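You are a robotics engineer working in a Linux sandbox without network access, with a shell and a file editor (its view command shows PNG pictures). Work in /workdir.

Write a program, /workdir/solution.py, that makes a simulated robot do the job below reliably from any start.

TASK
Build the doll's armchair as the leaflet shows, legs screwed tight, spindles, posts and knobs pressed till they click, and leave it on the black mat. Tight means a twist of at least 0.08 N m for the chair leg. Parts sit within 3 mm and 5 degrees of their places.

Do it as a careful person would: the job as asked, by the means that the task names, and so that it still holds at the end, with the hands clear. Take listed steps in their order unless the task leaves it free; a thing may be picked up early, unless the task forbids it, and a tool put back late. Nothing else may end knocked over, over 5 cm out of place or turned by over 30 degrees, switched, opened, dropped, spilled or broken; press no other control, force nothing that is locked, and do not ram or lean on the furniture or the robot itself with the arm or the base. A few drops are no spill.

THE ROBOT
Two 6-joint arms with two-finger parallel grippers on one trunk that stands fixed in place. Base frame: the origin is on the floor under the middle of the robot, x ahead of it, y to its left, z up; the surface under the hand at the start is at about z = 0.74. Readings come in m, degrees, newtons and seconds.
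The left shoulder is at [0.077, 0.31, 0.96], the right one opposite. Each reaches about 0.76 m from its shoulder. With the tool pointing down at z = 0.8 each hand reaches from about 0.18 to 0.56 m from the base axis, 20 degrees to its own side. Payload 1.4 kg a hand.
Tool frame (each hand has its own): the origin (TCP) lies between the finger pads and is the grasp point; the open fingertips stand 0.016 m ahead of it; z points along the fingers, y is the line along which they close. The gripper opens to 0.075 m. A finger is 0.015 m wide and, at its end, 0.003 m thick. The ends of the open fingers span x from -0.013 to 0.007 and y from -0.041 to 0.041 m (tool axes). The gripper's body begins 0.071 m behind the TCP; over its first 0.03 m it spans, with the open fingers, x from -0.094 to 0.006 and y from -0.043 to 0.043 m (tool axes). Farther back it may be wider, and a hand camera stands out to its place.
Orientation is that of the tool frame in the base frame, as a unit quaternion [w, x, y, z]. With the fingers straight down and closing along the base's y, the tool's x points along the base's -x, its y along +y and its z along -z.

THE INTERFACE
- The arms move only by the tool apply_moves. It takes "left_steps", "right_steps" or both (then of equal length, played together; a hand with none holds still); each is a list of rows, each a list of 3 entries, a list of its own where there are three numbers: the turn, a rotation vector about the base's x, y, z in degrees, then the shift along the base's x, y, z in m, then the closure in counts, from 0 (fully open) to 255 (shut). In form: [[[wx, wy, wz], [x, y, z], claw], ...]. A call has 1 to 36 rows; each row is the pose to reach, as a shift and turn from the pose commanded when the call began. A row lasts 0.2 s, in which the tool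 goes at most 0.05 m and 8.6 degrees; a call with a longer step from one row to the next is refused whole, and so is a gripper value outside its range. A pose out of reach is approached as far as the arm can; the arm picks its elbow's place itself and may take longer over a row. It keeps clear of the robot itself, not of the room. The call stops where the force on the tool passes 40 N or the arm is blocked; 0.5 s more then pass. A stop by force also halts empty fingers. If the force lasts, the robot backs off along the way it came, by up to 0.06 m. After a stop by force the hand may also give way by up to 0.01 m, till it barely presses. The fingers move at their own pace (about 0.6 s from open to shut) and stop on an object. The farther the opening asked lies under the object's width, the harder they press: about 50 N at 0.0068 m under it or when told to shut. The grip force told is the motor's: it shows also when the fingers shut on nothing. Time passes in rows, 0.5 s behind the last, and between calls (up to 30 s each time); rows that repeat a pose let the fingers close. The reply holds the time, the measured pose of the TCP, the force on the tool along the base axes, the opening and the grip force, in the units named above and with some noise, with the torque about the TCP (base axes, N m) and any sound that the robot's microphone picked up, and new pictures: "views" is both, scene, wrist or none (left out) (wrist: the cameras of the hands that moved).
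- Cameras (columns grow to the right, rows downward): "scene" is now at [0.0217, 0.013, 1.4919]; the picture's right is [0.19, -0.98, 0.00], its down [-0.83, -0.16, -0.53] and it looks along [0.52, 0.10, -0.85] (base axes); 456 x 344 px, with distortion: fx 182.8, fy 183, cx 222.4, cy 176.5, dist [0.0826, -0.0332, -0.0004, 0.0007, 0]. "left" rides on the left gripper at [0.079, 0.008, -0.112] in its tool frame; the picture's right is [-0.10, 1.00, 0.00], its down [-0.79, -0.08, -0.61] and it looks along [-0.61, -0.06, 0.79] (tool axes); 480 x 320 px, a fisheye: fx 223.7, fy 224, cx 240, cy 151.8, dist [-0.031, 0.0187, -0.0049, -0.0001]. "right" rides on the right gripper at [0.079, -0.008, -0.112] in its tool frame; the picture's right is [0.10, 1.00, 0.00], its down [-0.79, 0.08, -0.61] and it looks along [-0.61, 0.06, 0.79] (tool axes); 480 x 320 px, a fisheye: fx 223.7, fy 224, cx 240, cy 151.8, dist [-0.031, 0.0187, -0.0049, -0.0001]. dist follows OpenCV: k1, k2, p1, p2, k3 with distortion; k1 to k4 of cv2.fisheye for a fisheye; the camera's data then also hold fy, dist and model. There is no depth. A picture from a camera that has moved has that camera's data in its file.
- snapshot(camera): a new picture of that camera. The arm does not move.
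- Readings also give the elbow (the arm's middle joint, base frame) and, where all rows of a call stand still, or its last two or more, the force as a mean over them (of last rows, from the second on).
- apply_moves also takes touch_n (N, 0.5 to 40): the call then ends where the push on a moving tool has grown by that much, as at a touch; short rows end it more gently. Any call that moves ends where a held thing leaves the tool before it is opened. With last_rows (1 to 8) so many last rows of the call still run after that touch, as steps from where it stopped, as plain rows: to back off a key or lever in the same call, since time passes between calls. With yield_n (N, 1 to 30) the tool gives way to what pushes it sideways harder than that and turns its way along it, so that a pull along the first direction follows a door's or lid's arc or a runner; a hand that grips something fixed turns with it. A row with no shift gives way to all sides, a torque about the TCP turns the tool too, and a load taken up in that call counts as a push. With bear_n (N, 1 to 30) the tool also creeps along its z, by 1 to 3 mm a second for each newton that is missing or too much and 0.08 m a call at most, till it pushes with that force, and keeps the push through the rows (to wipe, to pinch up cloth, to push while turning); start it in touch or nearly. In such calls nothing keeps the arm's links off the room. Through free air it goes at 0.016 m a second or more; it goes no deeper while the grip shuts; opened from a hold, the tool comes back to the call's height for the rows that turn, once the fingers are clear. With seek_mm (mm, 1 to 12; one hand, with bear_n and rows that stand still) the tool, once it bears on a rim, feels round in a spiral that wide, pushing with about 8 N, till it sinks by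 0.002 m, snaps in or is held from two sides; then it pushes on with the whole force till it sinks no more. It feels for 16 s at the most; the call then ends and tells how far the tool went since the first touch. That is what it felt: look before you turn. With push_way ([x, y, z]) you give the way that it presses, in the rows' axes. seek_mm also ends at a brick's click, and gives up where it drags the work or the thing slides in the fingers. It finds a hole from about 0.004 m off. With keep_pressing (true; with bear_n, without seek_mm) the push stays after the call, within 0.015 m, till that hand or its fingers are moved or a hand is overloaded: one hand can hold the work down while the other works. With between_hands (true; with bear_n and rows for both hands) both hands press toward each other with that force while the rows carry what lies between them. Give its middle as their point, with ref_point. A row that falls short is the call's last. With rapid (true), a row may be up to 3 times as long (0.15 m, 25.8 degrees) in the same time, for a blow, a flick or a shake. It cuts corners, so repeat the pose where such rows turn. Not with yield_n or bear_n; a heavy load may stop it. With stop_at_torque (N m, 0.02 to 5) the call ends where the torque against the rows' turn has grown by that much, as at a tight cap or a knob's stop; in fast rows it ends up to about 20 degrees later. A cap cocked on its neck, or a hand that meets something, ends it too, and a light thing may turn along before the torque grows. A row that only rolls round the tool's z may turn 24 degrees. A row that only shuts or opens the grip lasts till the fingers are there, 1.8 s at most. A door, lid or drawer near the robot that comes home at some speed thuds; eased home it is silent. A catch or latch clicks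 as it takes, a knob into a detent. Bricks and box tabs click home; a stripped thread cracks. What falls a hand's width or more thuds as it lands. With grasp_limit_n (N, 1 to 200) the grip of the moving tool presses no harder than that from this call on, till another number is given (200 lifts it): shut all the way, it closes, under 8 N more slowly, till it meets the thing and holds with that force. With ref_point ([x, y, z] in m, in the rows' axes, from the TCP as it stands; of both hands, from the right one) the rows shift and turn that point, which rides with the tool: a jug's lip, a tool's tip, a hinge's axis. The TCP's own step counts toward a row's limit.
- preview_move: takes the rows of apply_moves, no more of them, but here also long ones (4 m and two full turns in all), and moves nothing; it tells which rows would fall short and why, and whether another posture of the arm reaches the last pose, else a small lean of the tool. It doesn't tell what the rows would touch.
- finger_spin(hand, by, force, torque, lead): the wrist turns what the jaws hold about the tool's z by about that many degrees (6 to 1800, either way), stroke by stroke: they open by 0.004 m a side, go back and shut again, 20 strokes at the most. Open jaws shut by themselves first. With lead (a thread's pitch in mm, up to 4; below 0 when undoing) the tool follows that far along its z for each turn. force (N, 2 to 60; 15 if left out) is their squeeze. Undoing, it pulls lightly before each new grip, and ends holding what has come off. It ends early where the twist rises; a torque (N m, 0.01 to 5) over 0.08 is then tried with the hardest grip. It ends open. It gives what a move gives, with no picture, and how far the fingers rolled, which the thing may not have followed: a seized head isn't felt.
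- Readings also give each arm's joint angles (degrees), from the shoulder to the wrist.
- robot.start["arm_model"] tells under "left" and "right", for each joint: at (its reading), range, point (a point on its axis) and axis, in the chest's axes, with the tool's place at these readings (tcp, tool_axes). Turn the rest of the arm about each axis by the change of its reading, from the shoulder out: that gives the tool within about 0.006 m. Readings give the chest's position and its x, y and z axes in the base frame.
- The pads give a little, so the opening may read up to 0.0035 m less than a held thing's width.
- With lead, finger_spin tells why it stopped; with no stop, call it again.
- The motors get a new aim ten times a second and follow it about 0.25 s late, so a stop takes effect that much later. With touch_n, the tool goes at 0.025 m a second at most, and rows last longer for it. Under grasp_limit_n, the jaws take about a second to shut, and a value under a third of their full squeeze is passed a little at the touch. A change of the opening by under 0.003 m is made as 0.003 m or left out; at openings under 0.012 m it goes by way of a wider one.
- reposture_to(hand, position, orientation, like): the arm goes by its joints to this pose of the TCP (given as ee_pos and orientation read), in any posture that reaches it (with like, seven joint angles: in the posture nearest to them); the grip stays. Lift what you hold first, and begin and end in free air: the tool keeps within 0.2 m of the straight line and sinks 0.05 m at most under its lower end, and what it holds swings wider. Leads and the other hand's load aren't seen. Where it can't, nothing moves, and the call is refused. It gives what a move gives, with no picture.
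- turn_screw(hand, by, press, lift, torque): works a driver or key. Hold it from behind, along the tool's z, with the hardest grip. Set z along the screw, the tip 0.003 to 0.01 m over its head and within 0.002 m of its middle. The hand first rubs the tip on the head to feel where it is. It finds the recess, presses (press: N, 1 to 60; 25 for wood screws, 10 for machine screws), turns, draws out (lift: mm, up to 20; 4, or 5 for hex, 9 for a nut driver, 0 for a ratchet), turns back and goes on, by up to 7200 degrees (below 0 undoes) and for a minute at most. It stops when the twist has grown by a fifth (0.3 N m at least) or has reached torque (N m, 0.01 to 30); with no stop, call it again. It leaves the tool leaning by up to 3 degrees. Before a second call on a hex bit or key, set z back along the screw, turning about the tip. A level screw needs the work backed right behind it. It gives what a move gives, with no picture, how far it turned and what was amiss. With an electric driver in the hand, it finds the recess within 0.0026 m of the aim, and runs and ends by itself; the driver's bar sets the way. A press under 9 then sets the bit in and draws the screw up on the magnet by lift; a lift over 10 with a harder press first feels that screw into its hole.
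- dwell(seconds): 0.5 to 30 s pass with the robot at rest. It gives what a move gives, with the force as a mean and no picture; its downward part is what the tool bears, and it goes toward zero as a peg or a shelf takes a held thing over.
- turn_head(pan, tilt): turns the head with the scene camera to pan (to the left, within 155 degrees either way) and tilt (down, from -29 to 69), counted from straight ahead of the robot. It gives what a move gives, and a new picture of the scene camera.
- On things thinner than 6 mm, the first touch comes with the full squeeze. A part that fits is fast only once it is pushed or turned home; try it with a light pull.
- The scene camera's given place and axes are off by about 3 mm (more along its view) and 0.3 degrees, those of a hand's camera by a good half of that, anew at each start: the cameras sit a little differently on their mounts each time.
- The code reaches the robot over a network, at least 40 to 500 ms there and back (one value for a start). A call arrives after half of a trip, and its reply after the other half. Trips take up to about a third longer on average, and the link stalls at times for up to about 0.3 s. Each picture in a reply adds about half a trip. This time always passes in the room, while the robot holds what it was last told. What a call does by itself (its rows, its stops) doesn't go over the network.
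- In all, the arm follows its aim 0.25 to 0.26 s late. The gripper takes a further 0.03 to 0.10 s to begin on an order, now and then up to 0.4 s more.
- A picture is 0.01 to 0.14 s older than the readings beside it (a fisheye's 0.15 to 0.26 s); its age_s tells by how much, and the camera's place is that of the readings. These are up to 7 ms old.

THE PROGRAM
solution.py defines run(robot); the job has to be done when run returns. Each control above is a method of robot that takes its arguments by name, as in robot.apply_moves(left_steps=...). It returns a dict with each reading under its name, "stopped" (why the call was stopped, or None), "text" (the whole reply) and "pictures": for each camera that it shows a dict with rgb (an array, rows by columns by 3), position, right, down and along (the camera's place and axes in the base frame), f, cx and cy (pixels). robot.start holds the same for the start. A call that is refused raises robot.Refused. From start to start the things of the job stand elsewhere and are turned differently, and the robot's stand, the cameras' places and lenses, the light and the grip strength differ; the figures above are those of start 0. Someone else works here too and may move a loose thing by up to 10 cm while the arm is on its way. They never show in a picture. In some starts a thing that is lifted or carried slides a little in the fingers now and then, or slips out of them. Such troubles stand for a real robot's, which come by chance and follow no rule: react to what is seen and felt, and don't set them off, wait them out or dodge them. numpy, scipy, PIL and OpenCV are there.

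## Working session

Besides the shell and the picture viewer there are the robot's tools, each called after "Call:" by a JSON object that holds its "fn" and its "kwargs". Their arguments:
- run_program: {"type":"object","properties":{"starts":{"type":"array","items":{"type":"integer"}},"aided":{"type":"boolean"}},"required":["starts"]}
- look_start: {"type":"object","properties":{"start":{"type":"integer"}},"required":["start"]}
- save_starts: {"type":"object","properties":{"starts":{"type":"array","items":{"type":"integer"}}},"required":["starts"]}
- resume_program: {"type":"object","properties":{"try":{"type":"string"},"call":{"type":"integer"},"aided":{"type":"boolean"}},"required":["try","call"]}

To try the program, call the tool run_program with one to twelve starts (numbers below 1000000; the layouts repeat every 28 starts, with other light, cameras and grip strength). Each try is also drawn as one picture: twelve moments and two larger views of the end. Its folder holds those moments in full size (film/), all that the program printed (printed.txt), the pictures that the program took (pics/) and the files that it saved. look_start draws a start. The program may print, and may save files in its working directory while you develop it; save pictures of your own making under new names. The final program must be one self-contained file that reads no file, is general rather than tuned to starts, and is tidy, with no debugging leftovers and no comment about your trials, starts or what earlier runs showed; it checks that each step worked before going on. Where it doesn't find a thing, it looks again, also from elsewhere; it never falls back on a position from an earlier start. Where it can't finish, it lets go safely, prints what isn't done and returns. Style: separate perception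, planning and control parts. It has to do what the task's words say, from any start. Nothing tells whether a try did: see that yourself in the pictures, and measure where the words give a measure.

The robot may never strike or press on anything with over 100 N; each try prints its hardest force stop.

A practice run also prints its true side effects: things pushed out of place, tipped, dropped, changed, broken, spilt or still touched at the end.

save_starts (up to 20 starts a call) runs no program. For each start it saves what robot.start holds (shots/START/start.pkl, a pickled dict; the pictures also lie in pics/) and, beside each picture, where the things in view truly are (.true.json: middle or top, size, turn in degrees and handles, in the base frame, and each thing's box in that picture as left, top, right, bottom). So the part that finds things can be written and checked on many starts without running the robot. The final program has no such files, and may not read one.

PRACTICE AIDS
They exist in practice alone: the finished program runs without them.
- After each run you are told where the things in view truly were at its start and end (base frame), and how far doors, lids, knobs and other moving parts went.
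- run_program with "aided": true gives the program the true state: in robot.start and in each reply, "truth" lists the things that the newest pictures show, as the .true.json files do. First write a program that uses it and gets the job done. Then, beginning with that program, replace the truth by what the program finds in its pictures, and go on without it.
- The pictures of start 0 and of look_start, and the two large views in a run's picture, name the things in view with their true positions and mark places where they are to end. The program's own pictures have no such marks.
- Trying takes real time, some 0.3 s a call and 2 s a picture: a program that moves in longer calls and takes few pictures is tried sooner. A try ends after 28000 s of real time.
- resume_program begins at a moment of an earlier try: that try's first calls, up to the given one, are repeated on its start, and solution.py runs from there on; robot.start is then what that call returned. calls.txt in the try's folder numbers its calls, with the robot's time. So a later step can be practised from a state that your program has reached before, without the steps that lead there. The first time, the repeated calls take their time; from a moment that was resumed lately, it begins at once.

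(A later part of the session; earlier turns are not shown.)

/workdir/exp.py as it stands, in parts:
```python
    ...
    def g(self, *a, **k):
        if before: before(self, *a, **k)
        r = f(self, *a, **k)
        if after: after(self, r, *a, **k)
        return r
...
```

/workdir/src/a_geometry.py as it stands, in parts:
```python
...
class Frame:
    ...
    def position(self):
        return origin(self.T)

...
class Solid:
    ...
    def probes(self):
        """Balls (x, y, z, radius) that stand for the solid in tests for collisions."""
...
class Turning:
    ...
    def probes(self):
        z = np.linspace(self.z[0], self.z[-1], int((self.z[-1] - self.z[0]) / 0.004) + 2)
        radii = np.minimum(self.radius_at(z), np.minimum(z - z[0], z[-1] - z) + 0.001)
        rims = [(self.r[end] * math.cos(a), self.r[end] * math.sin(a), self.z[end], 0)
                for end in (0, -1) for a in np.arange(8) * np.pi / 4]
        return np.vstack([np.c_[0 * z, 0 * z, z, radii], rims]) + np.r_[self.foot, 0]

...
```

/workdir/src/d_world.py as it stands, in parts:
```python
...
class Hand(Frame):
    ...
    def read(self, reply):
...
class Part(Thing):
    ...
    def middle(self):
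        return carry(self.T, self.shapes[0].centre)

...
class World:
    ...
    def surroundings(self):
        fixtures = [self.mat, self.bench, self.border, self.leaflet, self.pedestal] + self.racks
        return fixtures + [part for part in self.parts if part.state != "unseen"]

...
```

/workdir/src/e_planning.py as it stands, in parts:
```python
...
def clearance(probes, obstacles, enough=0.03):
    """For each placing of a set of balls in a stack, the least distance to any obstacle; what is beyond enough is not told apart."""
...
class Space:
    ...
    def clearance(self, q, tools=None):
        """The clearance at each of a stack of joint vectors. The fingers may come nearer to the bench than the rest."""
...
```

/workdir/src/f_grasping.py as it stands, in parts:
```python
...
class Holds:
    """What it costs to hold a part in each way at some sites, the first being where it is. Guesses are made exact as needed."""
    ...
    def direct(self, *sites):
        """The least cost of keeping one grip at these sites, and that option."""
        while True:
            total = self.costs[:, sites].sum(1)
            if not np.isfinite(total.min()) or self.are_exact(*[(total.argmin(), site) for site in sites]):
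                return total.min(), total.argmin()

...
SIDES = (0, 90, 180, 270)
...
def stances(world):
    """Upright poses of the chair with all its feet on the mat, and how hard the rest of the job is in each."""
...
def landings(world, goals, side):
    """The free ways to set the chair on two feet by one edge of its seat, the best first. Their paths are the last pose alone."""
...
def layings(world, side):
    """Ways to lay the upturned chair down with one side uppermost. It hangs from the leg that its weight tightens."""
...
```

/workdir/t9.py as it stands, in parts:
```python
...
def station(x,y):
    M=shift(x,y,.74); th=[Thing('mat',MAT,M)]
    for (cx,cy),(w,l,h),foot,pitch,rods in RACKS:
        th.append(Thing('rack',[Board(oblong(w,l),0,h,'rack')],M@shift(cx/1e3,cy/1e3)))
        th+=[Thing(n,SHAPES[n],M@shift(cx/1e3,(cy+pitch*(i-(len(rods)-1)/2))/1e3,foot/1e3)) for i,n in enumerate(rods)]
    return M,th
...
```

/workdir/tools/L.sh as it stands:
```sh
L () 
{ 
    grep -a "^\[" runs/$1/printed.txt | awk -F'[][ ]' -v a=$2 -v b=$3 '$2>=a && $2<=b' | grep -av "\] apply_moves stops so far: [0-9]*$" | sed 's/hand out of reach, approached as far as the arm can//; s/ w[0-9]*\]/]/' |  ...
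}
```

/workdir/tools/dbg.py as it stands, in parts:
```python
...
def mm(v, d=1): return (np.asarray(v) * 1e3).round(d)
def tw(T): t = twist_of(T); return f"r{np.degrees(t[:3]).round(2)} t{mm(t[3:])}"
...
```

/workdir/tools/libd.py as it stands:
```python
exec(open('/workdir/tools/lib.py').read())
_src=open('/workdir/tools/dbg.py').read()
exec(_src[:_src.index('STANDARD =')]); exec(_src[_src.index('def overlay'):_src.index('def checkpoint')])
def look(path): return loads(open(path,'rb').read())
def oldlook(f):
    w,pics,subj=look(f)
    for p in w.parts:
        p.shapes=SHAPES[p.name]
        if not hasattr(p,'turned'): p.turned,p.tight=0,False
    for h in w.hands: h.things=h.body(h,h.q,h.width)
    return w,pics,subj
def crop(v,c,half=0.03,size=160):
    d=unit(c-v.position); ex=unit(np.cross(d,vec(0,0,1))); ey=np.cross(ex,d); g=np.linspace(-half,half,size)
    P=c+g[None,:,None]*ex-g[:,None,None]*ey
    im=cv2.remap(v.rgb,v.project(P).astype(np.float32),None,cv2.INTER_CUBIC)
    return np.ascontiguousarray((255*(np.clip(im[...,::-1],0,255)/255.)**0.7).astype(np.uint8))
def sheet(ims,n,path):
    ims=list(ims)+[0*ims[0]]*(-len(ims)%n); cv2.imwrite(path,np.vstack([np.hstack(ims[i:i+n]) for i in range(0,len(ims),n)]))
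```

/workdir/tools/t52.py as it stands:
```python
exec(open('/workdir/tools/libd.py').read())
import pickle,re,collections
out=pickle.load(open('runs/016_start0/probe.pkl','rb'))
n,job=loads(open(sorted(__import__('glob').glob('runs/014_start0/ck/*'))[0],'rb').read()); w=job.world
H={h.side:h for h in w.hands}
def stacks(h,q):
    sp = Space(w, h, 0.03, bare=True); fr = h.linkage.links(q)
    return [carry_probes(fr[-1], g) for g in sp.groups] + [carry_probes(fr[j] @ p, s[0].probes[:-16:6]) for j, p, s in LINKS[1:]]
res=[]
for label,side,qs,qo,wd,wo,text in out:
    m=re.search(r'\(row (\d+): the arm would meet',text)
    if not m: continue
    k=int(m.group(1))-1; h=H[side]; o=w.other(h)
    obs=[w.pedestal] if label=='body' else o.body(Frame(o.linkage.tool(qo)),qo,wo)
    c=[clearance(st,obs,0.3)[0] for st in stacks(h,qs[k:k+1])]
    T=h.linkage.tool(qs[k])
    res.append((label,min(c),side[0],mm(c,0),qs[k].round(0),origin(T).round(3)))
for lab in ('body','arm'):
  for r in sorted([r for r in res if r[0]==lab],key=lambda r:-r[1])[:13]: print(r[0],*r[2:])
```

```bash
cd /workdir; ls runs | tail -16; cat tools/t53.py | head -40; python3 tools/t53.py 2>&1 | tail -40 | cut -c1-170
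```

```text
014_start8
014_start9
015_start0
016_start0
017_start29
017_start31
017_start33
017_start35
017_start36
017_start37
017_start38
017_start42
017_start46
017_start47
017_start51
017_start53
exec(open('/workdir/tools/t52.py').read().split('res=[]')[0])
def own(h,q):
    fr=h.linkage.links(q); return [Thing('link',LINKS[0][2],fr[1]@LINKS[0][1])],[Thing('base',[Turning([(893,45),(960,45)],'robot')],shift(*h.linkage.foot[:2]))]
def cl(h,q):
    st=stacks(h,q[None]); a,b=own(h,q)
    return [mm(vec([clearance(s,ob,0.3)[0] for s in st[:3]]),0) for ob in (a,b,[w.pedestal])]
print('events')
for run,n,side in (('014_start25',58,'left'),('014_start19',610,'left'),('013_start8',136,'right'),('013_start8',168,'right')):
    e=[l for l in pickle.load(open(f'runs/{run}/log.pkl','rb')) if l[0]==n][0]; q=e[4][side][1]; h=H[side]
    print(run,q.round(0),origin(h.linkage.tool(q)).round(3),*cl(h,q),mm(vec([clearance(s,[w.pedestal],0.3)[0] for s in stacks(h,q[None])[3:]]),0))
bad=[];good=[]
for label,side,qs,qo,wd,wo,text in out:
    if label!='body': continue
    m=re.search(r'\(row (\d+): the arm would meet',text); h=H[side]
    if m: q=qs[int(m.group(1))-1]; bad.append((q.round(0),*cl(h,q),origin(h.linkage.tool(q)).round(3)))
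    else: q=qs[-1]; good.append((q.round(0),*cl(h,q)))
for b in bad[::3]: print(*b)
print('good min', np.min([np.concatenate(g[1:]) for g in good],axis=0), np.percentile([np.concatenate(g[1:]) for g in good],10,axis=0))
print('bad max', np.max([min(g[1].min(),g[2].min()) for g in bad]), np.sort([min(g[1].min(),g[2].min()) for g in bad]))
events
014_start25 [-71.  46.  84.  45.   0.  19.] [ 0.208 -0.086  0.791] [287. 203. 183.] [300. 300. 254.] [ 6.  2. 20.] [101.  68.  31.]
014_start19 [-11. -51. 138.  50.  -3.   4.] [0.242 0.258 0.992] [92. 91.  3.] [120. 119.  36.] [ 87. 139. 103.] [247. 260. 219.]
013_start8 [ -4. -17. 143.  52.  -4. -14.] [ 0.2   -0.333  0.877] [ 53.  52. -18.] [79. 77.  9.] [30. 41. 76.] [185. 150. 114.]
013_start8 [ -4. -17. 144.  53.  -3. -15.] [ 0.195 -0.33   0.875] [ 48.  47. -19.] [75. 73. 10.] [24. 41. 77.] [182. 147. 112.]
[ 16. -27. 139.  51.  -1.   3.] [85. 84. -2.] [109. 107.  23.] [54. 81. 88.] [0.231 0.35  0.918]
[-62.   3. 136.  33.  11. -55.] [144. 136. 123.] [158. 151. 136.] [-6. -1. 10.] [0.175 0.078 0.833]
[ 26.   0. 153.  26.   4.  57.] [87. 71. 74.] [88. 79. 87.] [ 4.  2. 11.] [0.187 0.417 0.795]
[-43. -15. 146.  36.   2. -11.] [94. 88. -4.] [119. 112.  13.] [11. 23. 35.] [0.2   0.169 0.858]
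[-27. -29. 152.  31.  -7.  12.] [ 80.  70. -26.] [109.  99.  -2.] [25. 32. 22.] [0.229 0.201 0.872]
[-10. -18. 143.  42.   2. -13.] [85. 83. -6.] [111. 105.  15.] [59. 57. 55.] [0.24  0.262 0.876]
[-33. -24. 144.  38.  -0.   1.] [96. 91. -2.] [124. 118.  17.] [34. 51. 50.] [0.228 0.189 0.889]
[-56.  -6. 137.  48.  11. -77.] [106. 102. 131.] [126. 123. 147.] [-3. 29. 45.] [0.173 0.118 0.864]
[ 37. -31. 156.  24.  -5.   8.] [ 88.  75. -33.] [117. 100.   2.] [24. 24.  5.] [0.23  0.418 0.867]
[ 33. -30. 146.  37.   5.  -7.] [90. 85. -9.] [120. 111.  12.] [34. 58. 47.] [ 0.228 -0.183  0.9  ]
[-20. -40. 155.  35.  17. -22.] [ 55.  43. -32.] [86. 73. -9.] [42. 43. 18.] [ 0.242 -0.33   0.888]
[-51.  -1. 155.  21.  25. -75.] [104.  85. 102.] [104.  93. 112.] [-1. -4. 22.] [ 0.203 -0.425  0.787]
[ 30.  -0. 146.  39.   7.  51.] [75. 67. 73.] [87. 84. 85.] [ 1. -0. 35.] [ 0.171 -0.173  0.824]
[ 47.   1. 138.  37.   5.  65.] [125. 119. 129.] [140. 135. 145.] [-0.  3. 44.] [ 0.174 -0.098  0.839]
[ 41. -40. 149.  31.  -1.   0.] [ 96.  88. -11.] [128. 119.  12.] [43. 75. 44.] [ 0.228 -0.156  0.926]
good min [ -5. -13. -22.  22.  18.  -4.  -6.  -6.  -6.] [35.5 25.5 14.5 58.5 52.  30.5 -6.  -5.  -6. ]
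bad max 206.0 [-33. -32. -27. -26. -25. -21. -11.  -9.  -7.  -7.  -6.  -4.  -4.  -2.  -2.  -2.   3.   8.  12.  15.  17.  28.  31.  32.  60.  67.  70.  71.  80.  85.  87. 
 206.]
```

```bash
cd /workdir; cat src/d_world.py
```

```text
# ======================================================================================
# Perception: what the program believes about its hands, the workplace and the parts.
# ======================================================================================

BACKLASH = vec(0.13, 0.06, 0.06, 0.1, 0.1, 0.08)
USUAL_POSTURE = vec(0, 30, 90, 30, 0, 0)
STRETCHED = vec(0, 70, 20, 50, 0, 0)
FOUND = 0.45


def widen(doubt, more):
    return np.linalg.cholesky(doubt @ doubt.T + more @ more.T + 1e-14 * np.eye(6))


class Misreading:
    """A Kalman filter for how far a hand truly is from where its motors read it, as a twist in the tool's axes."""

    LOCAL = spread(tilt=0.25, yaw=0.25, xy=0.0012, z=0.0012)
    TOOL = spread(tilt=2.5, yaw=2.5, xy=0.002, z=0.002)
    BASE = spread(tilt=0.3, yaw=0.4, xy=0.003, z=0.002)
    RANGE = 25.0

    def __init__(self, linkage):
        self.linkage, self.last = linkage, USUAL_POSTURE
        self.mean = np.zeros(self.features(self.last).shape[1])
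        self.covariance = np.eye(len(self.mean))

    def features(self, q):
        """How the twist depends on the unknowns, at some joint angles or at each of a stack."""
        T, J, angle = self.linkage.tool(q), self.linkage.jacobian(q), np.radians(q)
        of_base, to_tool, of_tool = (np.tile(np.eye(6), q.shape[:-1] + (1, 1)) for _ in range(3))
        of_base[..., 3:, :3] = np.cross((origin(T) - self.linkage.foot)[..., None, :], np.eye(3))
        to_tool[..., :3, :3] = to_tool[..., 3:, 3:] = T[..., :3, :3].swapaxes(-1, -2)
        per_degree = np.radians(to_tool @ J)
        waves = [0.6 + 0 * q, 0.6 * np.sin(angle), 0.6 * np.cos(angle), 0.25 * np.sin(2 * angle), 0.25 * np.cos(2 * angle),
                 1.2 * J[..., 5, :]]
        return np.concatenate([of_tool @ self.LOCAL, of_tool @ self.TOOL, to_tool @ of_base @ self.BASE]
                              + [per_degree * wave[..., None, :] for wave in waves], -1)

    def _kept(self, q):
        """How much of each unknown carries over from the last posture to these joint angles."""
        kept = np.ones(q.shape[:-1] + self.mean.shape)
        kept[..., :6] = 0.97 * np.exp(-np.linalg.norm(q - self.last, axis=-1, keepdims=True) / self.RANGE)
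        return kept

    def _moved_to(self, q):
        kept = self._kept(q)
        return kept * self.mean, np.outer(kept, kept) * self.covariance + np.diag(1 - kept ** 2)

    def twist(self, q):
        return (self.features(q) @ (self._kept(q) * self.mean)[..., None])[..., 0]

    def doubt(self, q):
        H = self.features(q)
        return np.linalg.cholesky(H @ self._moved_to(q)[1] @ H.T)

    def learn(self, q, twist, doubt):
        """Take over what a picture made of the expected twist."""
        H, (mean, covariance) = self.features(q), self._moved_to(q)
        before = H @ covariance @ H.T
        gain = covariance @ H.T @ np.linalg.inv(before)
        self.mean = mean + gain @ (twist - H @ mean)
        self.covariance = covariance - gain @ (before - doubt @ doubt.T) @ gain.T
        self.last = q


class Hand(Frame):
    """An arm and its gripper. The frame is the true pose of the tool."""

    def __init__(self, side, reply):
        super().__init__(np.eye(4))
        self.side, self.linkage = side, Linkage(side)
        self.misreading = Misreading(self.linkage)
        self.held, self.q, self.shunned = None, None, []
        self.read(reply)
        mount = inverse(self.reading) @ View.reported(reply["pictures"][side])
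        self.camera = Frame(mount, spread(0.2, 0.2, 0.0018, 0.0018), self)

    def read(self, reply):
        quaternion = np.roll(reply[self.side + "_orientation"], -1)
        motors = self.linkage.joints(pose(reply[self.side + "_ee_pos"], Rotation.from_quat(quaternion).as_matrix()))
        self.q = motors if self.q is None else np.clip(self.q, motors - BACKLASH, motors + BACKLASH)
        self.reading = self.linkage.tool(self.q)
        self.width = reply[self.side + "_gripper_width"]
        self.force = vec(reply.get(self.side + "_mean force", reply[self.side + "_wrist_force"]))
        self.torque = vec(reply[self.side + "_ft_torque"])
        self.local, self.doubt = self.reading @ self.error_at(self.q), self.misreading.doubt(self.q)
        self.things = self.body(self, self.q, self.width)

    def body(self, tool, q, width):
        """The fingers, the housing, the camera's case and the links, for a tool frame and its joint angles."""
        frames = self.linkage.links(q)
        things = [Thing("finger", shapes, shift(y=sign * width / 2), parent=tool) for sign, shapes in FINGERS.items()]
        things += [Thing("housing", HOUSING, np.eye(4), parent=tool), Thing("camera", CAMERA, np.eye(4), parent=tool)]
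        return things + [Thing("link", shapes, frames[joint] @ place) for joint, place, shapes in LINKS]

    def body_at(self, T, width):
        return self.body(Frame(T), self.rough_joints(T), width)

    def sees(self, point):
        sight = carry(inverse(self.camera.T), point)
        return length(sight) < 0.35 and angle_between(sight, vec(0, 0, 1)) < 45

    def learn(self):
        self.misreading.learn(self.q, twist_of(inverse(self.reading) @ self.local), self.doubt)

    def error_at(self, q):
        return pose_of(self.misreading.twist(q))

    def rough_joints(self, T):
        """About what the joints read when the tool is truly at this pose, or at each of a stack."""
        return self.linkage.joints(T @ inverse(self.error_at(USUAL_POSTURE)))

    def joints_for(self, T):
        q = self.rough_joints(T)
        for _ in range(2):
            q = self.linkage.joints(T @ inverse(self.error_at(np.where(np.isnan(q), STRETCHED, q))))
        return q


class Part(Thing):
    """A part of the kit. Its state is unseen, racked, loose, held or mounted.

    It is done once it is fast in its place. It is elusive if it has just been missed although it was there.
    """

    def __init__(self, name, local=None, parent=None, state="unseen"):
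        super().__init__(name, SHAPES[name], np.eye(4) if local is None else local, np.zeros((6, 6)), parent)
        self.state = state
        self.turned, self.pressed, self.done, self.elusive, self.taken_from, self.grip = 0.0, 0, False, False, None, None

    @property
    def middle(self):
        return carry(self.T, self.shapes[0].centre)

    @property
    def lengthwise(self):
        return np.eye(3)[np.ptp(self.shapes[0].probes[:, :3], axis=0).argmax()]

    @property
    def pins(self):
        """The points at which the part meets the chair, in its own axes."""
        return vec([shape.centre for shape in self.shapes if isinstance(shape, Hole) and shape.normal[2] < 0] or [(0, 0, 0)])

    def doubt_on_bench(self, **sizes):
        return seen_from(pose(-self.middle) @ self.T, spread(**sizes))

    def drift(self):
        """How the part may have moved unseen since the last picture."""
        if self.state == "held":
            turned = 4.0 if self.name == "knob" else 1.0 if self.name == "seat" else 0.35
            return seen_from(self.local, np.diag(np.r_[np.radians([turned, max(turned, 1.0), turned]), 0.0008, 0.0002, 0.0008]))
        if self.state == "loose":
            return self.doubt_on_bench(tilt=0.1, yaw=1.0, xy=0.0015, z=0.0002)
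        return spread(tilt=0.4, xy=0.0004, z=0.0002)


class World:
    def __init__(self, reply):
        self.hands = [Hand(side, reply) for side in ("left", "right")]
        self.station = Frame(shift(z=TABLE))
        self.head = None
        self.mat, self.bench, self.border = (Thing(name, shapes, np.eye(4), parent=self.station) for name, shapes in
                                             (("mat", MAT), ("bench", BENCH), ("border", BENCH_BORDER)))
        self.leaflet = Thing("leaflet", LEAFLET, shift(0.17), parent=self.station)
        self.pedestal = Thing("pedestal", PEDESTAL, np.eye(4))
        self.racks, self.parts = [], [Part(name) for name in ("seat", "arm", "arm", "crest", "knob", "knob")]
        self.chair = self.parts[0]
        for middle, (depth, width, height), foot, pitch, rods in RACKS:
            rack = Thing("rack", [Board(oblong(depth, width), 0, height, "rack")], shift(*millimetres(middle)), parent=self.station)
            self.racks.append(rack)
            self.parts += [Part(name, pose(millimetres(0, pitch * (i - (len(rods) - 1) / 2), foot)), rack, "racked")
                           for i, name in enumerate(rods)]

    def other(self, hand):
        return self.hands[hand is self.hands[0]]

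    def assembly(self, part):
        """A part and all that is mounted on it."""
        return [other for other in self.parts if part in other.lineage()]

    def balls(self, part):
        """Balls that stand for a part and all that is mounted on it, in its own axes."""
        return np.vstack([carry_probes(inverse(part.T) @ other.T, other.probes) for other in self.assembly(part)])

    def hand_for(self, name):
        """The hand on the side where the spare parts of a kind are."""
        sides = [part.position[1] for part in self.parts if part.name == name and part.state in ("racked", "loose")]
        return self.hands[bool(sum(sides) < 0)]

    def occupant(self, seating):
        """The part that is in a place on the chair, home or not; None if there is none."""
        for part in self.parts:
            if part.name == seating.name and part.state in ("held", "mounted"):
                offset = carry(inverse(self.chair.T @ seating.pose), part.position)
                if length(offset[:2]) < 0.012 and offset[2] < seating.mouths[0] - 0.003:
                    return part
        return None

    def surroundings(self):
        fixtures = [self.mat, self.bench, self.border, self.leaflet, self.pedestal] + self.racks
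        return fixtures + [part for part in self.parts if part.state != "unseen"]

    def foreseen(self):
        """The world as it may be near the end: the racks are empty, and the chair stands anywhere on the mat."""
        later, chair = copy.copy(self), Part("seat", self.station.T, state="loose")
        chair.shapes = CHAIR_ROOM
        later.parts = [chair] + [part for part in self.parts[1:] if part.state == "loose"]
        return later

    def scene(self, view):
        """All that may show in a view."""
        return self.surroundings() + view.bodies

    def view(self, name, picture):
        """A view. That of a hand's camera holds only until a hand is moved; that of the scene camera keeps."""
        if name == "scene":
            view = View(picture, np.eye(4), parent=self.head)
            view.bodies = [thing for hand in self.hands for thing in hand.body(Frame(hand.T), hand.q, hand.width)]
        else:
            view = View(picture, np.eye(4), parent=self.hands[name == "right"].camera)
            view.bodies = [thing for hand in self.hands for thing in hand.things if (thing.name, hand.side) != ("camera", name)]
        return view

    def match(self, views, hands, subjects):
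        """Fit hands and parts to views. The workplace and the racked rods are the landmarks."""
        matched = [self.mat, self.bench] + self.racks + [part for part in self.parts if part.state == "racked"]
        matched += [part for part in self.parts if part not in matched and any(s in part.lineage() for s in subjects)]
        return fit(hands + subjects, [(view, matched, self.scene(view)) for view in views])

    def track(self, pictures, subjects=(), least=FOUND):
        """Bring the hands and these parts up to date with new pictures. Gives the parts that are not about where they were."""
        views, subjects = [self.view(name, picture) for name, picture in pictures.items()], list(subjects)
        hands = [hand for hand in self.hands if any(hand in frame.lineage() for frame in views + subjects)]
        priors = [(frame, frame.local, frame.doubt) for frame in hands + subjects]
        missing = []
        for boldness in (1, 6, 0):
            for frame, local, doubt in priors:
                frame.local = local
                frame.doubt = doubt if frame in hands else widen(doubt, frame.drift() * (boldness if frame in missing else 1))
            sought = [part for part in subjects if boldness or part not in missing]
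            outlines = self.match(views, hands, sought)
            if boldness:
                missing = [part for part in sought if share_found(outlines, self.assembly(part)) < least / (1 + part.elusive)]
            if not missing:
                break
        for hand in hands:
            hand.learn()
        return missing

    def calibrate(self, hand, picture):
        """Find how a camera sits on its hand, from the fingers in its picture."""
        view = self.view(hand.side, picture)
        tips = [Thing("finger", finger.shapes[:2], finger.local, parent=hand) for finger in hand.things[:2]]
        return fit([hand.camera], [(view, tips, self.scene(view))])

    def survey(self, picture):
        """Find the workplace and the leaflet in a picture of the scene camera. Tells whether that worked."""
        self.head = Frame(View.reported(picture), spread(0.3, 0.3, 0.003, 0.005))
        view = self.view("scene", picture)
        self.station.local, self.station.doubt = pose(find_mat(view)), spread(yaw=2, xy=0.008)
        landmarks = [self.mat, self.bench] + self.racks + [part for part in self.parts if part.state == "racked"]
        found = fit([self.head, self.station], [(view, landmarks, self.scene(view))], 4)[0].support()[0] > 0.5
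        tried = []
        for y, yaw in itertools.product((-0.08, 0, 0.08), (-9, 9)):
            self.leaflet.local, self.leaflet.doubt = shift(0.215, y) @ turn(z=yaw), spread(yaw=5, xy=0.03)
            outline = fit([self.leaflet], [(view, [self.leaflet], self.scene(view))], 4)[0]
            tried.append((np.prod(outline.support()), self.leaflet.local))
        self.leaflet.local = max(tried, key=lambda trial: trial[0])[1]
        return found

    def evidence(self, view, part):
        scene = [thing for thing in self.scene(view) if thing not in self.assembly(part)]
        return Evidence(view, scene, part.shapes[0], TABLE + 0.01)

    def is_gone(self, part, view):
        """Whether a view shows bare bench where a loose part is believed to lie."""
        return self.evidence(view, part).likeness(part.shapes[0], part.T[None])[0] < -0.3

    def on_bench(self, points, margin=0.0):
        local = carry(inverse(self.station.T), points)[..., :2]
        return ((local > BENCH_SPAN[0] + margin) & (local < BENCH_SPAN[1] - margin)).all(-1)

    def bench_spots(self):
        """Points all over the bench in front of the leaflet at which a small part may lie."""
        spots = carry(self.station.T, [(x, y, 0.01) for x in np.arange(-0.21, 0.3, 0.015) for y in np.arange(-0.465, 0.47, 0.015)])
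        free = np.min([thing.clearance(spots) for thing in self.surroundings()], axis=0) > 0.007
        behind, beside, _ = carry(inverse(self.leaflet.T), spots).T
        return spots[free & ((behind < 0) | (np.abs(beside) > 0.22))]

    def floor_at(self, point):
        return MAT_TOP if np.abs(carry(inverse(self.station.T), point)[:2]).max() < MAT_SIDE / 2 else TABLE

    def stands_on_mat(self):
        feet = carry(inverse(self.station.T) @ self.chair.T, millimetres([(x, y, -118) for x, y in STUDS]))
        return self.chair.T[2, 2] > 0.99 and np.abs(feet[:, :2]).max() < MAT_SIDE / 2 - 0.005

    def guesses(self, part, evidence, near=None, within=1.0):
        """The likeliest ways for a part to lie where a view shows its material."""
        shape, found = part.shapes[0], []
        others = self.racks + [other for other in self.parts if other.state != "unseen" and part not in other.lineage()]
        for rank, rest in enumerate(self.rests(part)):
            spots = evidence.view.on_level(evidence.pixels, TABLE + carry(rest, shape.centre)[2])
            spots = spots[self.on_bench(spots) & (near is None or np.linalg.norm((spots - near)[:, :2], axis=1) < within)]
            pitch = max(0.003, shape.radius / 18)
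            spots = spots[np.unique(np.round(spots / pitch), axis=0, return_index=True)[1]]
            spots = spots[np.min([other.clearance(spots) for other in others], axis=0) > 0.005]
            yaws = turns(2, np.arange(0, 180, 7.5 if shape.radius > 0.02 else 45))
            for some in np.array_split(spots, 1 + len(spots) // 100) if len(spots) else []:
                poses = (np.array([shift(x, y, self.floor_at((x, y, 0))) for x, y, _ in some])[:, None] @ yaws @ rest).reshape(-1, 4, 4)
                scores = evidence.likeness(shape, poses) - 0.02 * rank - 0.1 * ~self.on_bench(origin(poses), 0.025)
                found += [(scores[i], poses[i]) for i in np.argsort(-scores)[:2]]
        return sorted(found, key=lambda guess: -guess[0])

    def candidates(self, part, view, near=None, within=1.0):
        """Poses at distinct places where a view seems to show a part, the likeliest first."""
        found, middle = [], part.shapes[0].centre
        for score, T in self.guesses(part, self.evidence(view, part), near, within):
            if score > 0.3 and all(length(carry(T, middle) - carry(other, middle)) > 0.018 for other in found):
                found.append(T)
        return found

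    def identify(self, part, view, guesses):
        """Try the ways in which a part may lie about some guessed poses, and keep the one that suits the view best.

        Gives the share of its outline that is found then.
        """
        shape, tried = part.shapes[0], []
        sizes = np.ptp(shape.probes[:, :3], axis=0)
        step, doubt = (180, 4) if sizes.max() > 2 * np.median(sizes) else (90, 4) if shape.radius > 0.02 else (30, 10)
        part.state = "loose"
        for guess, (rank, rest) in itertools.product(guesses, enumerate(self.rests(part))):
            middle, along = carry(guess, shape.centre), heading(rest[:3, :3] @ part.lengthwise)
            for yaw in heading(guess[:3, :3] @ part.lengthwise) + np.arange(0, 360, 360 if upright_turning(part, rest) else step):
                stand = Frame(shift(*middle[:2], self.floor_at(middle)) @ turn(z=yaw), spread(yaw=doubt, xy=0.005))
                stand.doubt[3, 3] *= 2.5 if step == 180 else 1
                part.parent, part.local = stand, turn(z=-along) @ rest
                share, count = fit([stand], [(view, self.assembly(part), self.scene(view))], 4)[0].support()
                tried.append(((share - 0.5 - 0.03 * (rank > 0)) * count, share * count / (count + 2), part.T))
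        _, share, part.local = max(tried, key=lambda trial: trial[0])
        part.parent = None
        part.doubt = part.drift()
        return share

    def choose_pose(self, part, pictures, guesses, doubt):
        """Try guesses at a part's pose in its parent's axes, and keep the one that suits the pictures best. Gives the share found."""
        views, tried = [self.view(name, picture) for name, picture in pictures.items()], []
        for part.local in guesses:
            part.doubt = seen_from(part.local, doubt)
            tried.append((share_found(self.match(views, [], [part]), [part]), part.local))
        share, part.local = max(tried, key=lambda trial: trial[0])
        part.doubt = part.drift()
        return share

    def rests(self, part):
        """The ways in which a part can lie; the chair has more of them once it has its legs."""
        count = len(self.assembly(part))
        if count < 5:
            return RESTS[part.name]
        attitudes = [np.eye(4)] + [turn(x=180), *[turn(x=180 - SIDE_ANGLE) @ turn(z=yaw) for yaw in range(0, 360, 90)]] * (count == 5)
        return [resting(self.balls(part), part.shapes[0].centre, T) for T in attitudes]


def upright_turning(part, T):
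    return isinstance(part.shapes[0], Turning) and abs(T[2, 2]) > 0.9
```

View /workdir/runs/017_start35/film.png

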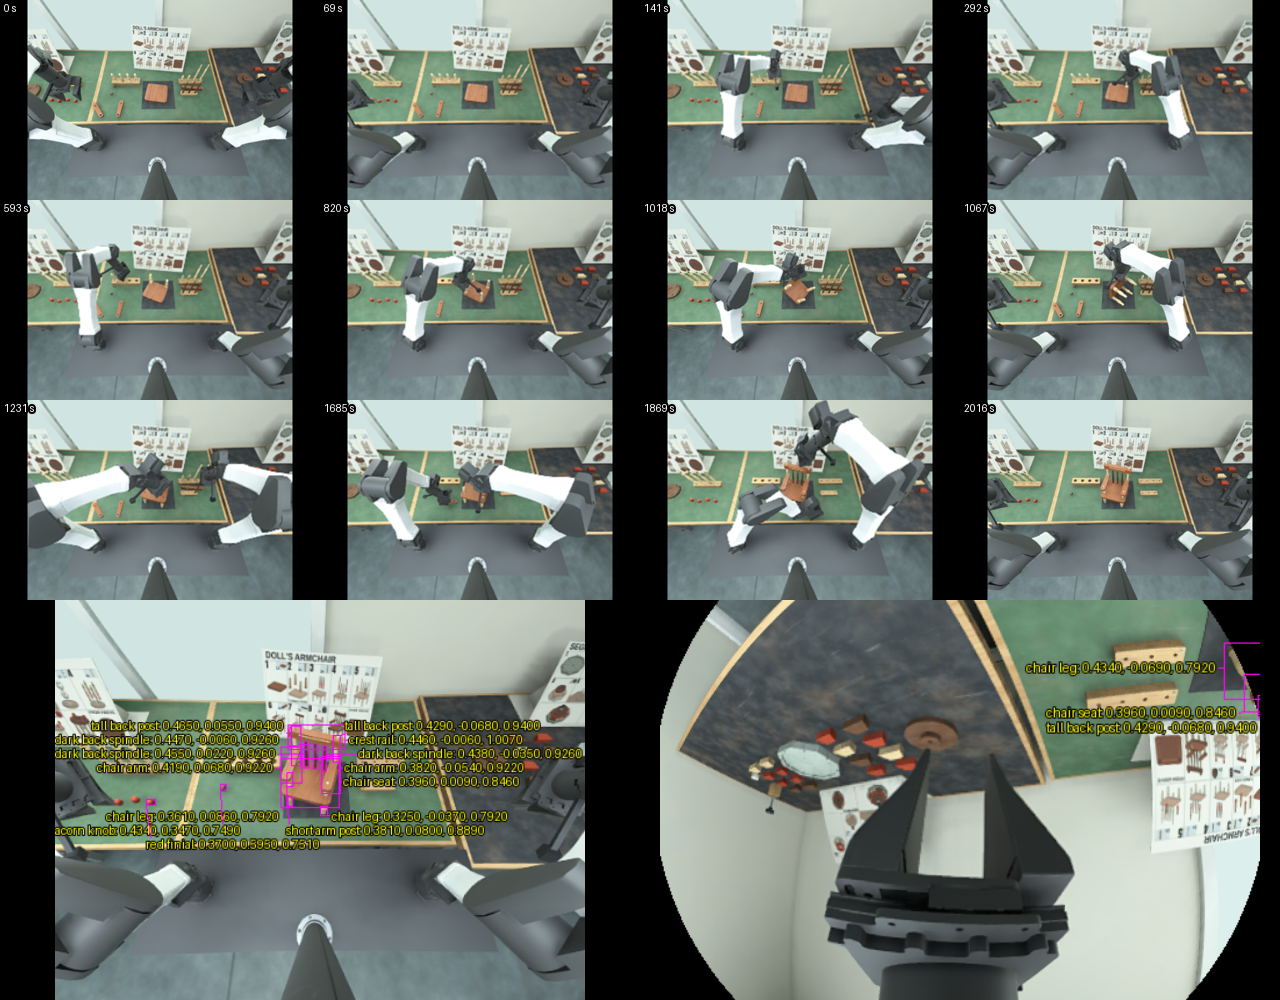

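```bash
cd /workdir; . tools/L.sh; grep -a "##" runs/017_start35/printed.txt | grep -a "knob" | grep -av "inspect.*False" | cut -c1-150 | head; L 017_start35 838 848 210; cat src/h2_finding.py
```

```text
[52 111s w172] ##  inspect [0.431 0.346 0.749] True knob loose [0.43  0.345 0.749] x-17 z[ 0.96 -0.29  0.  ]
[433 981s w1497] ##  inspect [0.489 0.337 0.749] True knob loose [0.497 0.336 0.749] x41 z[0.76 0.66 0.  ]
[841 1848s w2727] ##  took left askew knob held [0.502 0.338 0.747] x-55 z[ 0.81  0.59 -0.  ] lean 46 w 22.4
[846 1865s w2751] ## TROUBLE the knob is not where it should be check < glide < put_down < set_down < bring < mount < persist
[890 1980s w2891] ##  inspect [0.536 0.123 0.749] True knob loose [0.514 0.144 0.749] x91 z[-0.03  1.    0.  ]
[890 1980s w2895] ## TROUBLE no way to bring the knob to its place plan_carry < bring < mount < persist
[892 1986s w2903] ## TROUBLE no way to bring the knob to its place plan_carry < bring < mount < persist
[894 1991s w2910] ## TROUBLE no way to bring the knob to its place plan_carry < bring < mount < persist
[896 1996s w2918] ## TROUBLE no way to bring the knob to its place plan_carry < bring < mount < persist
[898 2001s w2925] ## GIVING UP no way to bring the knob to its place
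[838 1843s] left [0.4683 0.3412 0.7803] q [ 10.  29. 132. -24. -12.  11.] lag [-0.6  1.1 -1.1 -0.3 -0.2  0.4] F [-3.8  0.5  1.9] M [0.   0.05 0.02] w 45.6 miss [-0.2  1.2  0.7] [-0.  -0.2  0.4]
[839 1843s] look 0.87/506 | l  r[ 0.14 -0.16  0.04] t[-0.5  0.6 -0.7] | knob 0.46 r[ 0.13  0.03 -0.  ] t[-0.   0.2 -0.4]
[839 1843s] look 0.89/505 | l  r[ 0.14 -0.16  0.04] t[-0.5  0.6 -0.8] | knob 0.61 r[ 4.55  1.41 -0.01] t[ 3.3 -2.8  2.6]
[840 1847s] left [0.4951 0.3378 0.758 ] q [  9.  37. 124. -24. -15.  14.] lag [-0.5  1.  -1.  -0.1  0.6 -0.5] F [-3.6 -0.4  2.2] M [ 0.03  0.06 -0.03] w 45.6 miss [0.9 1.3 0.8] [ 0.1 -0.4  0.3]
[840 1847s]   settle True [0.9 1.3 0.8]
[841 1848s] ##  took left askew knob held [0.502 0.338 0.747] x-55 z[ 0.81  0.59 -0.  ] lean 46 w 22.4
[842 1851s] left [0.4952 0.3406 0.7904] q [  9.  31. 124. -17. -15.  14.] lag [-0.4 -0.6 -0.9  1.1  0.1 -0.5] F [-0.4 -0.4 -1.9] M [ 0.08 -0.08 -0.02] w 22.3 miss [ 1.   0.7 -1.5] [ 0.1 -0.2  0.2]
[844 1862s] look 0.95/651 | l  r[ 0.05 -0.01  0.13] t[-1.1 -1.9  1.8]
[845 1863s] apply_moves heard: thud | stopped in row 1 (left hand): the held thing left the tool; the commanded pose is now the measured one
[845 1863s]   settle False [-1.9 -1.9 -0.3]
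[846 1865s] apply_moves heard: thud
[846 1865s] left [ 0.2516 -0.1312  0.7639] q [-61.  39. 118. -20. -12.  10.] lag [ 0.3  1.1 -0.2 -0.5 -0.3  0.3] F [-0.7 -0.5  2.9] M [0.06 0.   0.07] w 0.0 miss [-1.6  0.7 -0.7] [0.2 0.  0. ]
[846 1865s] ## TROUBLE the knob is not where it should be check < glide < put_down < set_down < bring < mount < persist


# ======================================================================================
# Control: searching for the workplace and for the parts.
# ======================================================================================

RECOGNISED = 0.66
HEAD_POSES = [(0, 55), (-15, 62), (15, 48)]


class Finder(Skills):
    def scene_view(self):
        return self.world.view("scene", self.rig.pictures("scene")["scene"])

    def survey(self):
        """Find the workplace, how the cameras sit on the hands, and how far off the hands' readings are."""
        world, rig = self.world, self.rig
        for hand in world.hands:
            rig.sweep(hand, [hand.joints_for(parking(hand))], 0.04)
        heads = iter(HEAD_POSES)
        while not world.survey(rig.pictures("scene")["scene"]):
            pan, tilt = next(heads, (None, None))
            if pan is None:
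                raise Stuck("the workplace is not found")
            rig.call("turn_head", pan=pan, tilt=tilt)
        self.spot_chair()
        middle = world.station.position
        for hand in world.hands:
            for opening in (FULL_OPENING, 0.025):
                rig.set_opening(hand, opening)
                world.calibrate(hand, rig.pictures(hand.side)[hand.side])
            side = hand.linkage.sign
            for T in (tool_pose((middle[0] - 0.1, middle[1] + 0.15 * side, 0.97), -15 * side, 15),
                      tool_pose((middle[0] - 0.08, middle[1] + 0.03 * side, 0.9), -30 * side, 25)):
                self.travel(hand, T)
                self.look([hand.side])
            self.park(hand)

    def recognise(self, part, view, guesses, least=RECOGNISED):
        """Whether a view shows a part, and no other of the same wood, about one of these poses. If not, the old belief stays."""
        belief = part.state, part.parent, part.local, part.doubt
        alike = {other.name: other for other in self.world.parts
                 if other.state == "unseen" and other.name != part.name and other.shapes[0].material == part.shapes[0].material}
        for other in alike.values() if guesses and part is not self.chair else []:
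            part.state = "unseen"
            rivals = self.world.candidates(other, view, carry(guesses[0], part.shapes[0].centre), 0.03)[:1]
            least = max(least, self.world.identify(other, view, rivals) if rivals else 0)
            other.state = "unseen"
        if guesses and self.world.identify(part, view, guesses) > least:
            return True
        part.state, part.parent, part.local, part.doubt = belief
        return False

    def spot_chair(self):
        """Find roughly where the chair is, without moving a hand."""
        view = self.scene_view()
        return self.recognise(self.chair, view, self.world.candidates(self.chair, view)[:2], FOUND)

    def peer(self, point, distance, across=None, part=None):
        """Bring a free hand's camera to where it sees a point well. Gives that hand, or None."""
        for hand in sorted(self.world.hands, key=lambda hand: length(point - hand.linkage.foot)):
            T = None if hand.held else viewpoint(self.world, hand, point, None, distance, across, part)
            if T is not None:
                with contextlib.suppress(NoWay):
                    self.travel(hand, T)
                    return hand
        return None

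    def close_view(self, point, distance, across=None, part=None):
        hand = self.peer(point, distance, across, part)
        if hand is None:
            return None
        pictures = self.rig.pictures(hand.side)
        self.world.track(pictures)
        return self.world.view(hand.side, pictures[hand.side])

    def inspect(self, part, guess):
        """Look closely at where a part seems to lie, until it is seen from its side. Tells whether it is there."""
        shape, seen = part.shapes[0], False
        for _ in range(3):
            point = carry(guess, shape.centre)
            view = self.close_view(point, 0.13 + shape.radius, guess[:3, :3] @ part.lengthwise, part)
            if view is None or not self.recognise(part, view, self.world.candidates(part, view, point, 0.04)[:1]):
                break
            guess, seen = part.T, True
            if abs(unit(point - view.position) @ guess[:3, :3] @ part.lengthwise) < 0.55:
                break
        return seen

    def views_of_bench(self, part):
        """Ever more views to search for a part in: from the head, and then from the hands, until all of the bench is shown.

        The hands look first at what is hidden from the head, and near where the part was last or where its like lie.
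        """
        alike = [other.position for other in self.world.parts if other.name == part.name and other.state == "loose"]
        near = part.middle if part.taken_from is not None else alike[0] if alike else self.world.station.position
        for hand in self.world.hands:
            if not hand.held:
                self.park(hand)
        view, spots = self.scene_view(), self.world.bench_spots()
        spots = spots[np.argsort(np.linalg.norm((spots - near)[:, :2], axis=1) + 0.35 * view.bares(spots - (0, 0, 0.005), self.world.scene(view)))]
        yield view
        while len(spots):
            view, distances = self.close_view(spots[0], 0.22), np.linalg.norm(spots - spots[0], axis=1)
            if view is None:
                spots = spots[distances > 0.04]
                continue
            shown = view.bares(spots - (0, 0, 0.005), self.world.scene(view)) & (np.linalg.norm(spots - view.position, axis=1) < 0.38)
            spots = spots[~shown & (distances > 0.02)]
            yield view

    def search(self, part, views):
        """Inspect the places where some views seem to show a part. Tells whether it was found."""
        tried = []
        for view in views:
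            for guess in self.world.candidates(part, view)[:3]:
                point = carry(guess, part.shapes[0].centre)
                if sum(length(point - other) < 0.015 for other in tried) < 2:
                    tried.append(point)
                    if self.inspect(part, guess):
                        return True
        return False

    def find(self, part):
        if not self.search(part, self.views_of_bench(part)):
            raise Stuck(f"the {part.name} is not found")

    def find_loose_parts(self, thoroughly=False):
        """Look for the parts that have not been seen, and for those that have gone from where they lay."""
        for hand in self.world.hands:
            self.park(hand)
        view = self.scene_view()
        for part in sorted(self.world.parts, key=lambda part: -np.ptp(part.shapes[0].probes[:, :3], axis=0).prod()):
            if part is not self.chair and part.state == "loose" and self.world.is_gone(part, view):
                part.state, part.taken_from = "unseen", part.T
            if part.state == "unseen" and not self.search(part, [view]) and (thoroughly or part.name != "knob"):
                self.search(part, self.views_of_bench(part))

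    def find_in_hand(self, part):
        """Find how a part has slid and swung between the fingers."""
        hand = part.parent
        self.post_watcher(hand, part.middle, [])
        guesses = [turn(y=angle) @ part.local for angle in (0, 15, -15, 30, -30, 50, -50, 75, -75)]
        doubt = np.diag(np.r_[np.radians([3, 6, 3]), 0.006, 0.0005, 0.006])
        self.world.choose_pose(part, self.rig.pictures(*self.eyes(hand, part.middle)), guesses, doubt)

    def is_in_place(self, part):
        """Whether a part that was missed in its rack or on the chair is there after all, seen from another side."""
        nearest = min(self.world.hands, key=lambda hand: length(hand.position - part.middle))
        hand = self.peer(part.middle, 0.2, part.middle - nearest.camera.position, part)
        parts = [part, self.chair] if part.state == "mounted" else [part]
        return hand is not None and part not in self.world.track(self.rig.pictures(hand.side), parts)

    def find_again(self, part):
        if part.state == "held":
            self.find_in_hand(part)
        elif part is self.chair:
            self.inspect(part, part.T) or self.find(part)
        elif not (self.inspect(part, part.T) if part.state == "loose" else part.state != "unseen" and self.is_in_place(part)):
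            part.attach(None)
            part.state, part.turned, part.done, part.taken_from = "unseen", 0.0, False, part.T
            self.find(part)
```

```bash
cd /workdir; cat > tools/t63.py <<'E'
exec(open('/workdir/tools/libd.py').read())
import glob,time
def last(run,n=9999):
    f=max(f for f in glob.glob(f'runs/{run}/look/*.pkl') if int(f[-8:-4])<=n); w=look(f)[0]; print(f); return w
if __name__=='__main__':
    w=last('017_start35',897); k=[p for p in w.parts if p.name=='knob']; print([(p.state,p.middle.round(3)) for p in k])
    p=k[1] if k[1].middle[1]<0.2 else k[0]
    print('rack',[ (r.position.round(3),np.ptp(r.probes[:,:3],axis=0).round(3)) for r in w.racks][:1], [ (t.name,mm(t.clearance(p.middle[None]))) for t in w.surroundings() if t.clearance(p.middle[None])<0.1])
    h=Holds(w,p); print(len(h.options),h.direct(0),[ (a.side,g.width) for a,g in h.options if not g.square])
    w=last('017_start53',545); print(tw(w.chair.T), w.station.position)
    goals=stances(w); print(len(goals[0]),goals[1].min())
    for side in SIDES:
        ways=landings(w,goals,side); L=list(layings(w,side)); print(side,len(ways),ways[0].cost if ways else None,len(L))
E
python3 tools/t63.py
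```

```text
runs/017_start35/look/0890.pkl
[('loose', array([0.43 , 0.345, 0.749])), ('unseen', array([ 0.253, -0.139,  0.754]))]
rack [(array([0.537, 0.241, 0.74 ]), array([0.052, 0.221, 0.028]))] [('mat', array([49.6])), ('bench', array([13.5])), ('border', array([13.7])), ('pedestal', array([96.4])), ('seat', array([95.]))]
22 (np.float64(0.5905125707236334), np.int64(13)) []
runs/017_start53/look/0544.pkl
r[-150.37   98.93    0.02] t[281.4 162.1 743. ] [0.3278 0.1304 0.74  ]
170 2.852865863314471
0 32 6.0256640802177674 0
90 226 4.3235121371914245 0
180 86 4.686812399439522 10
270 0 None 9
```

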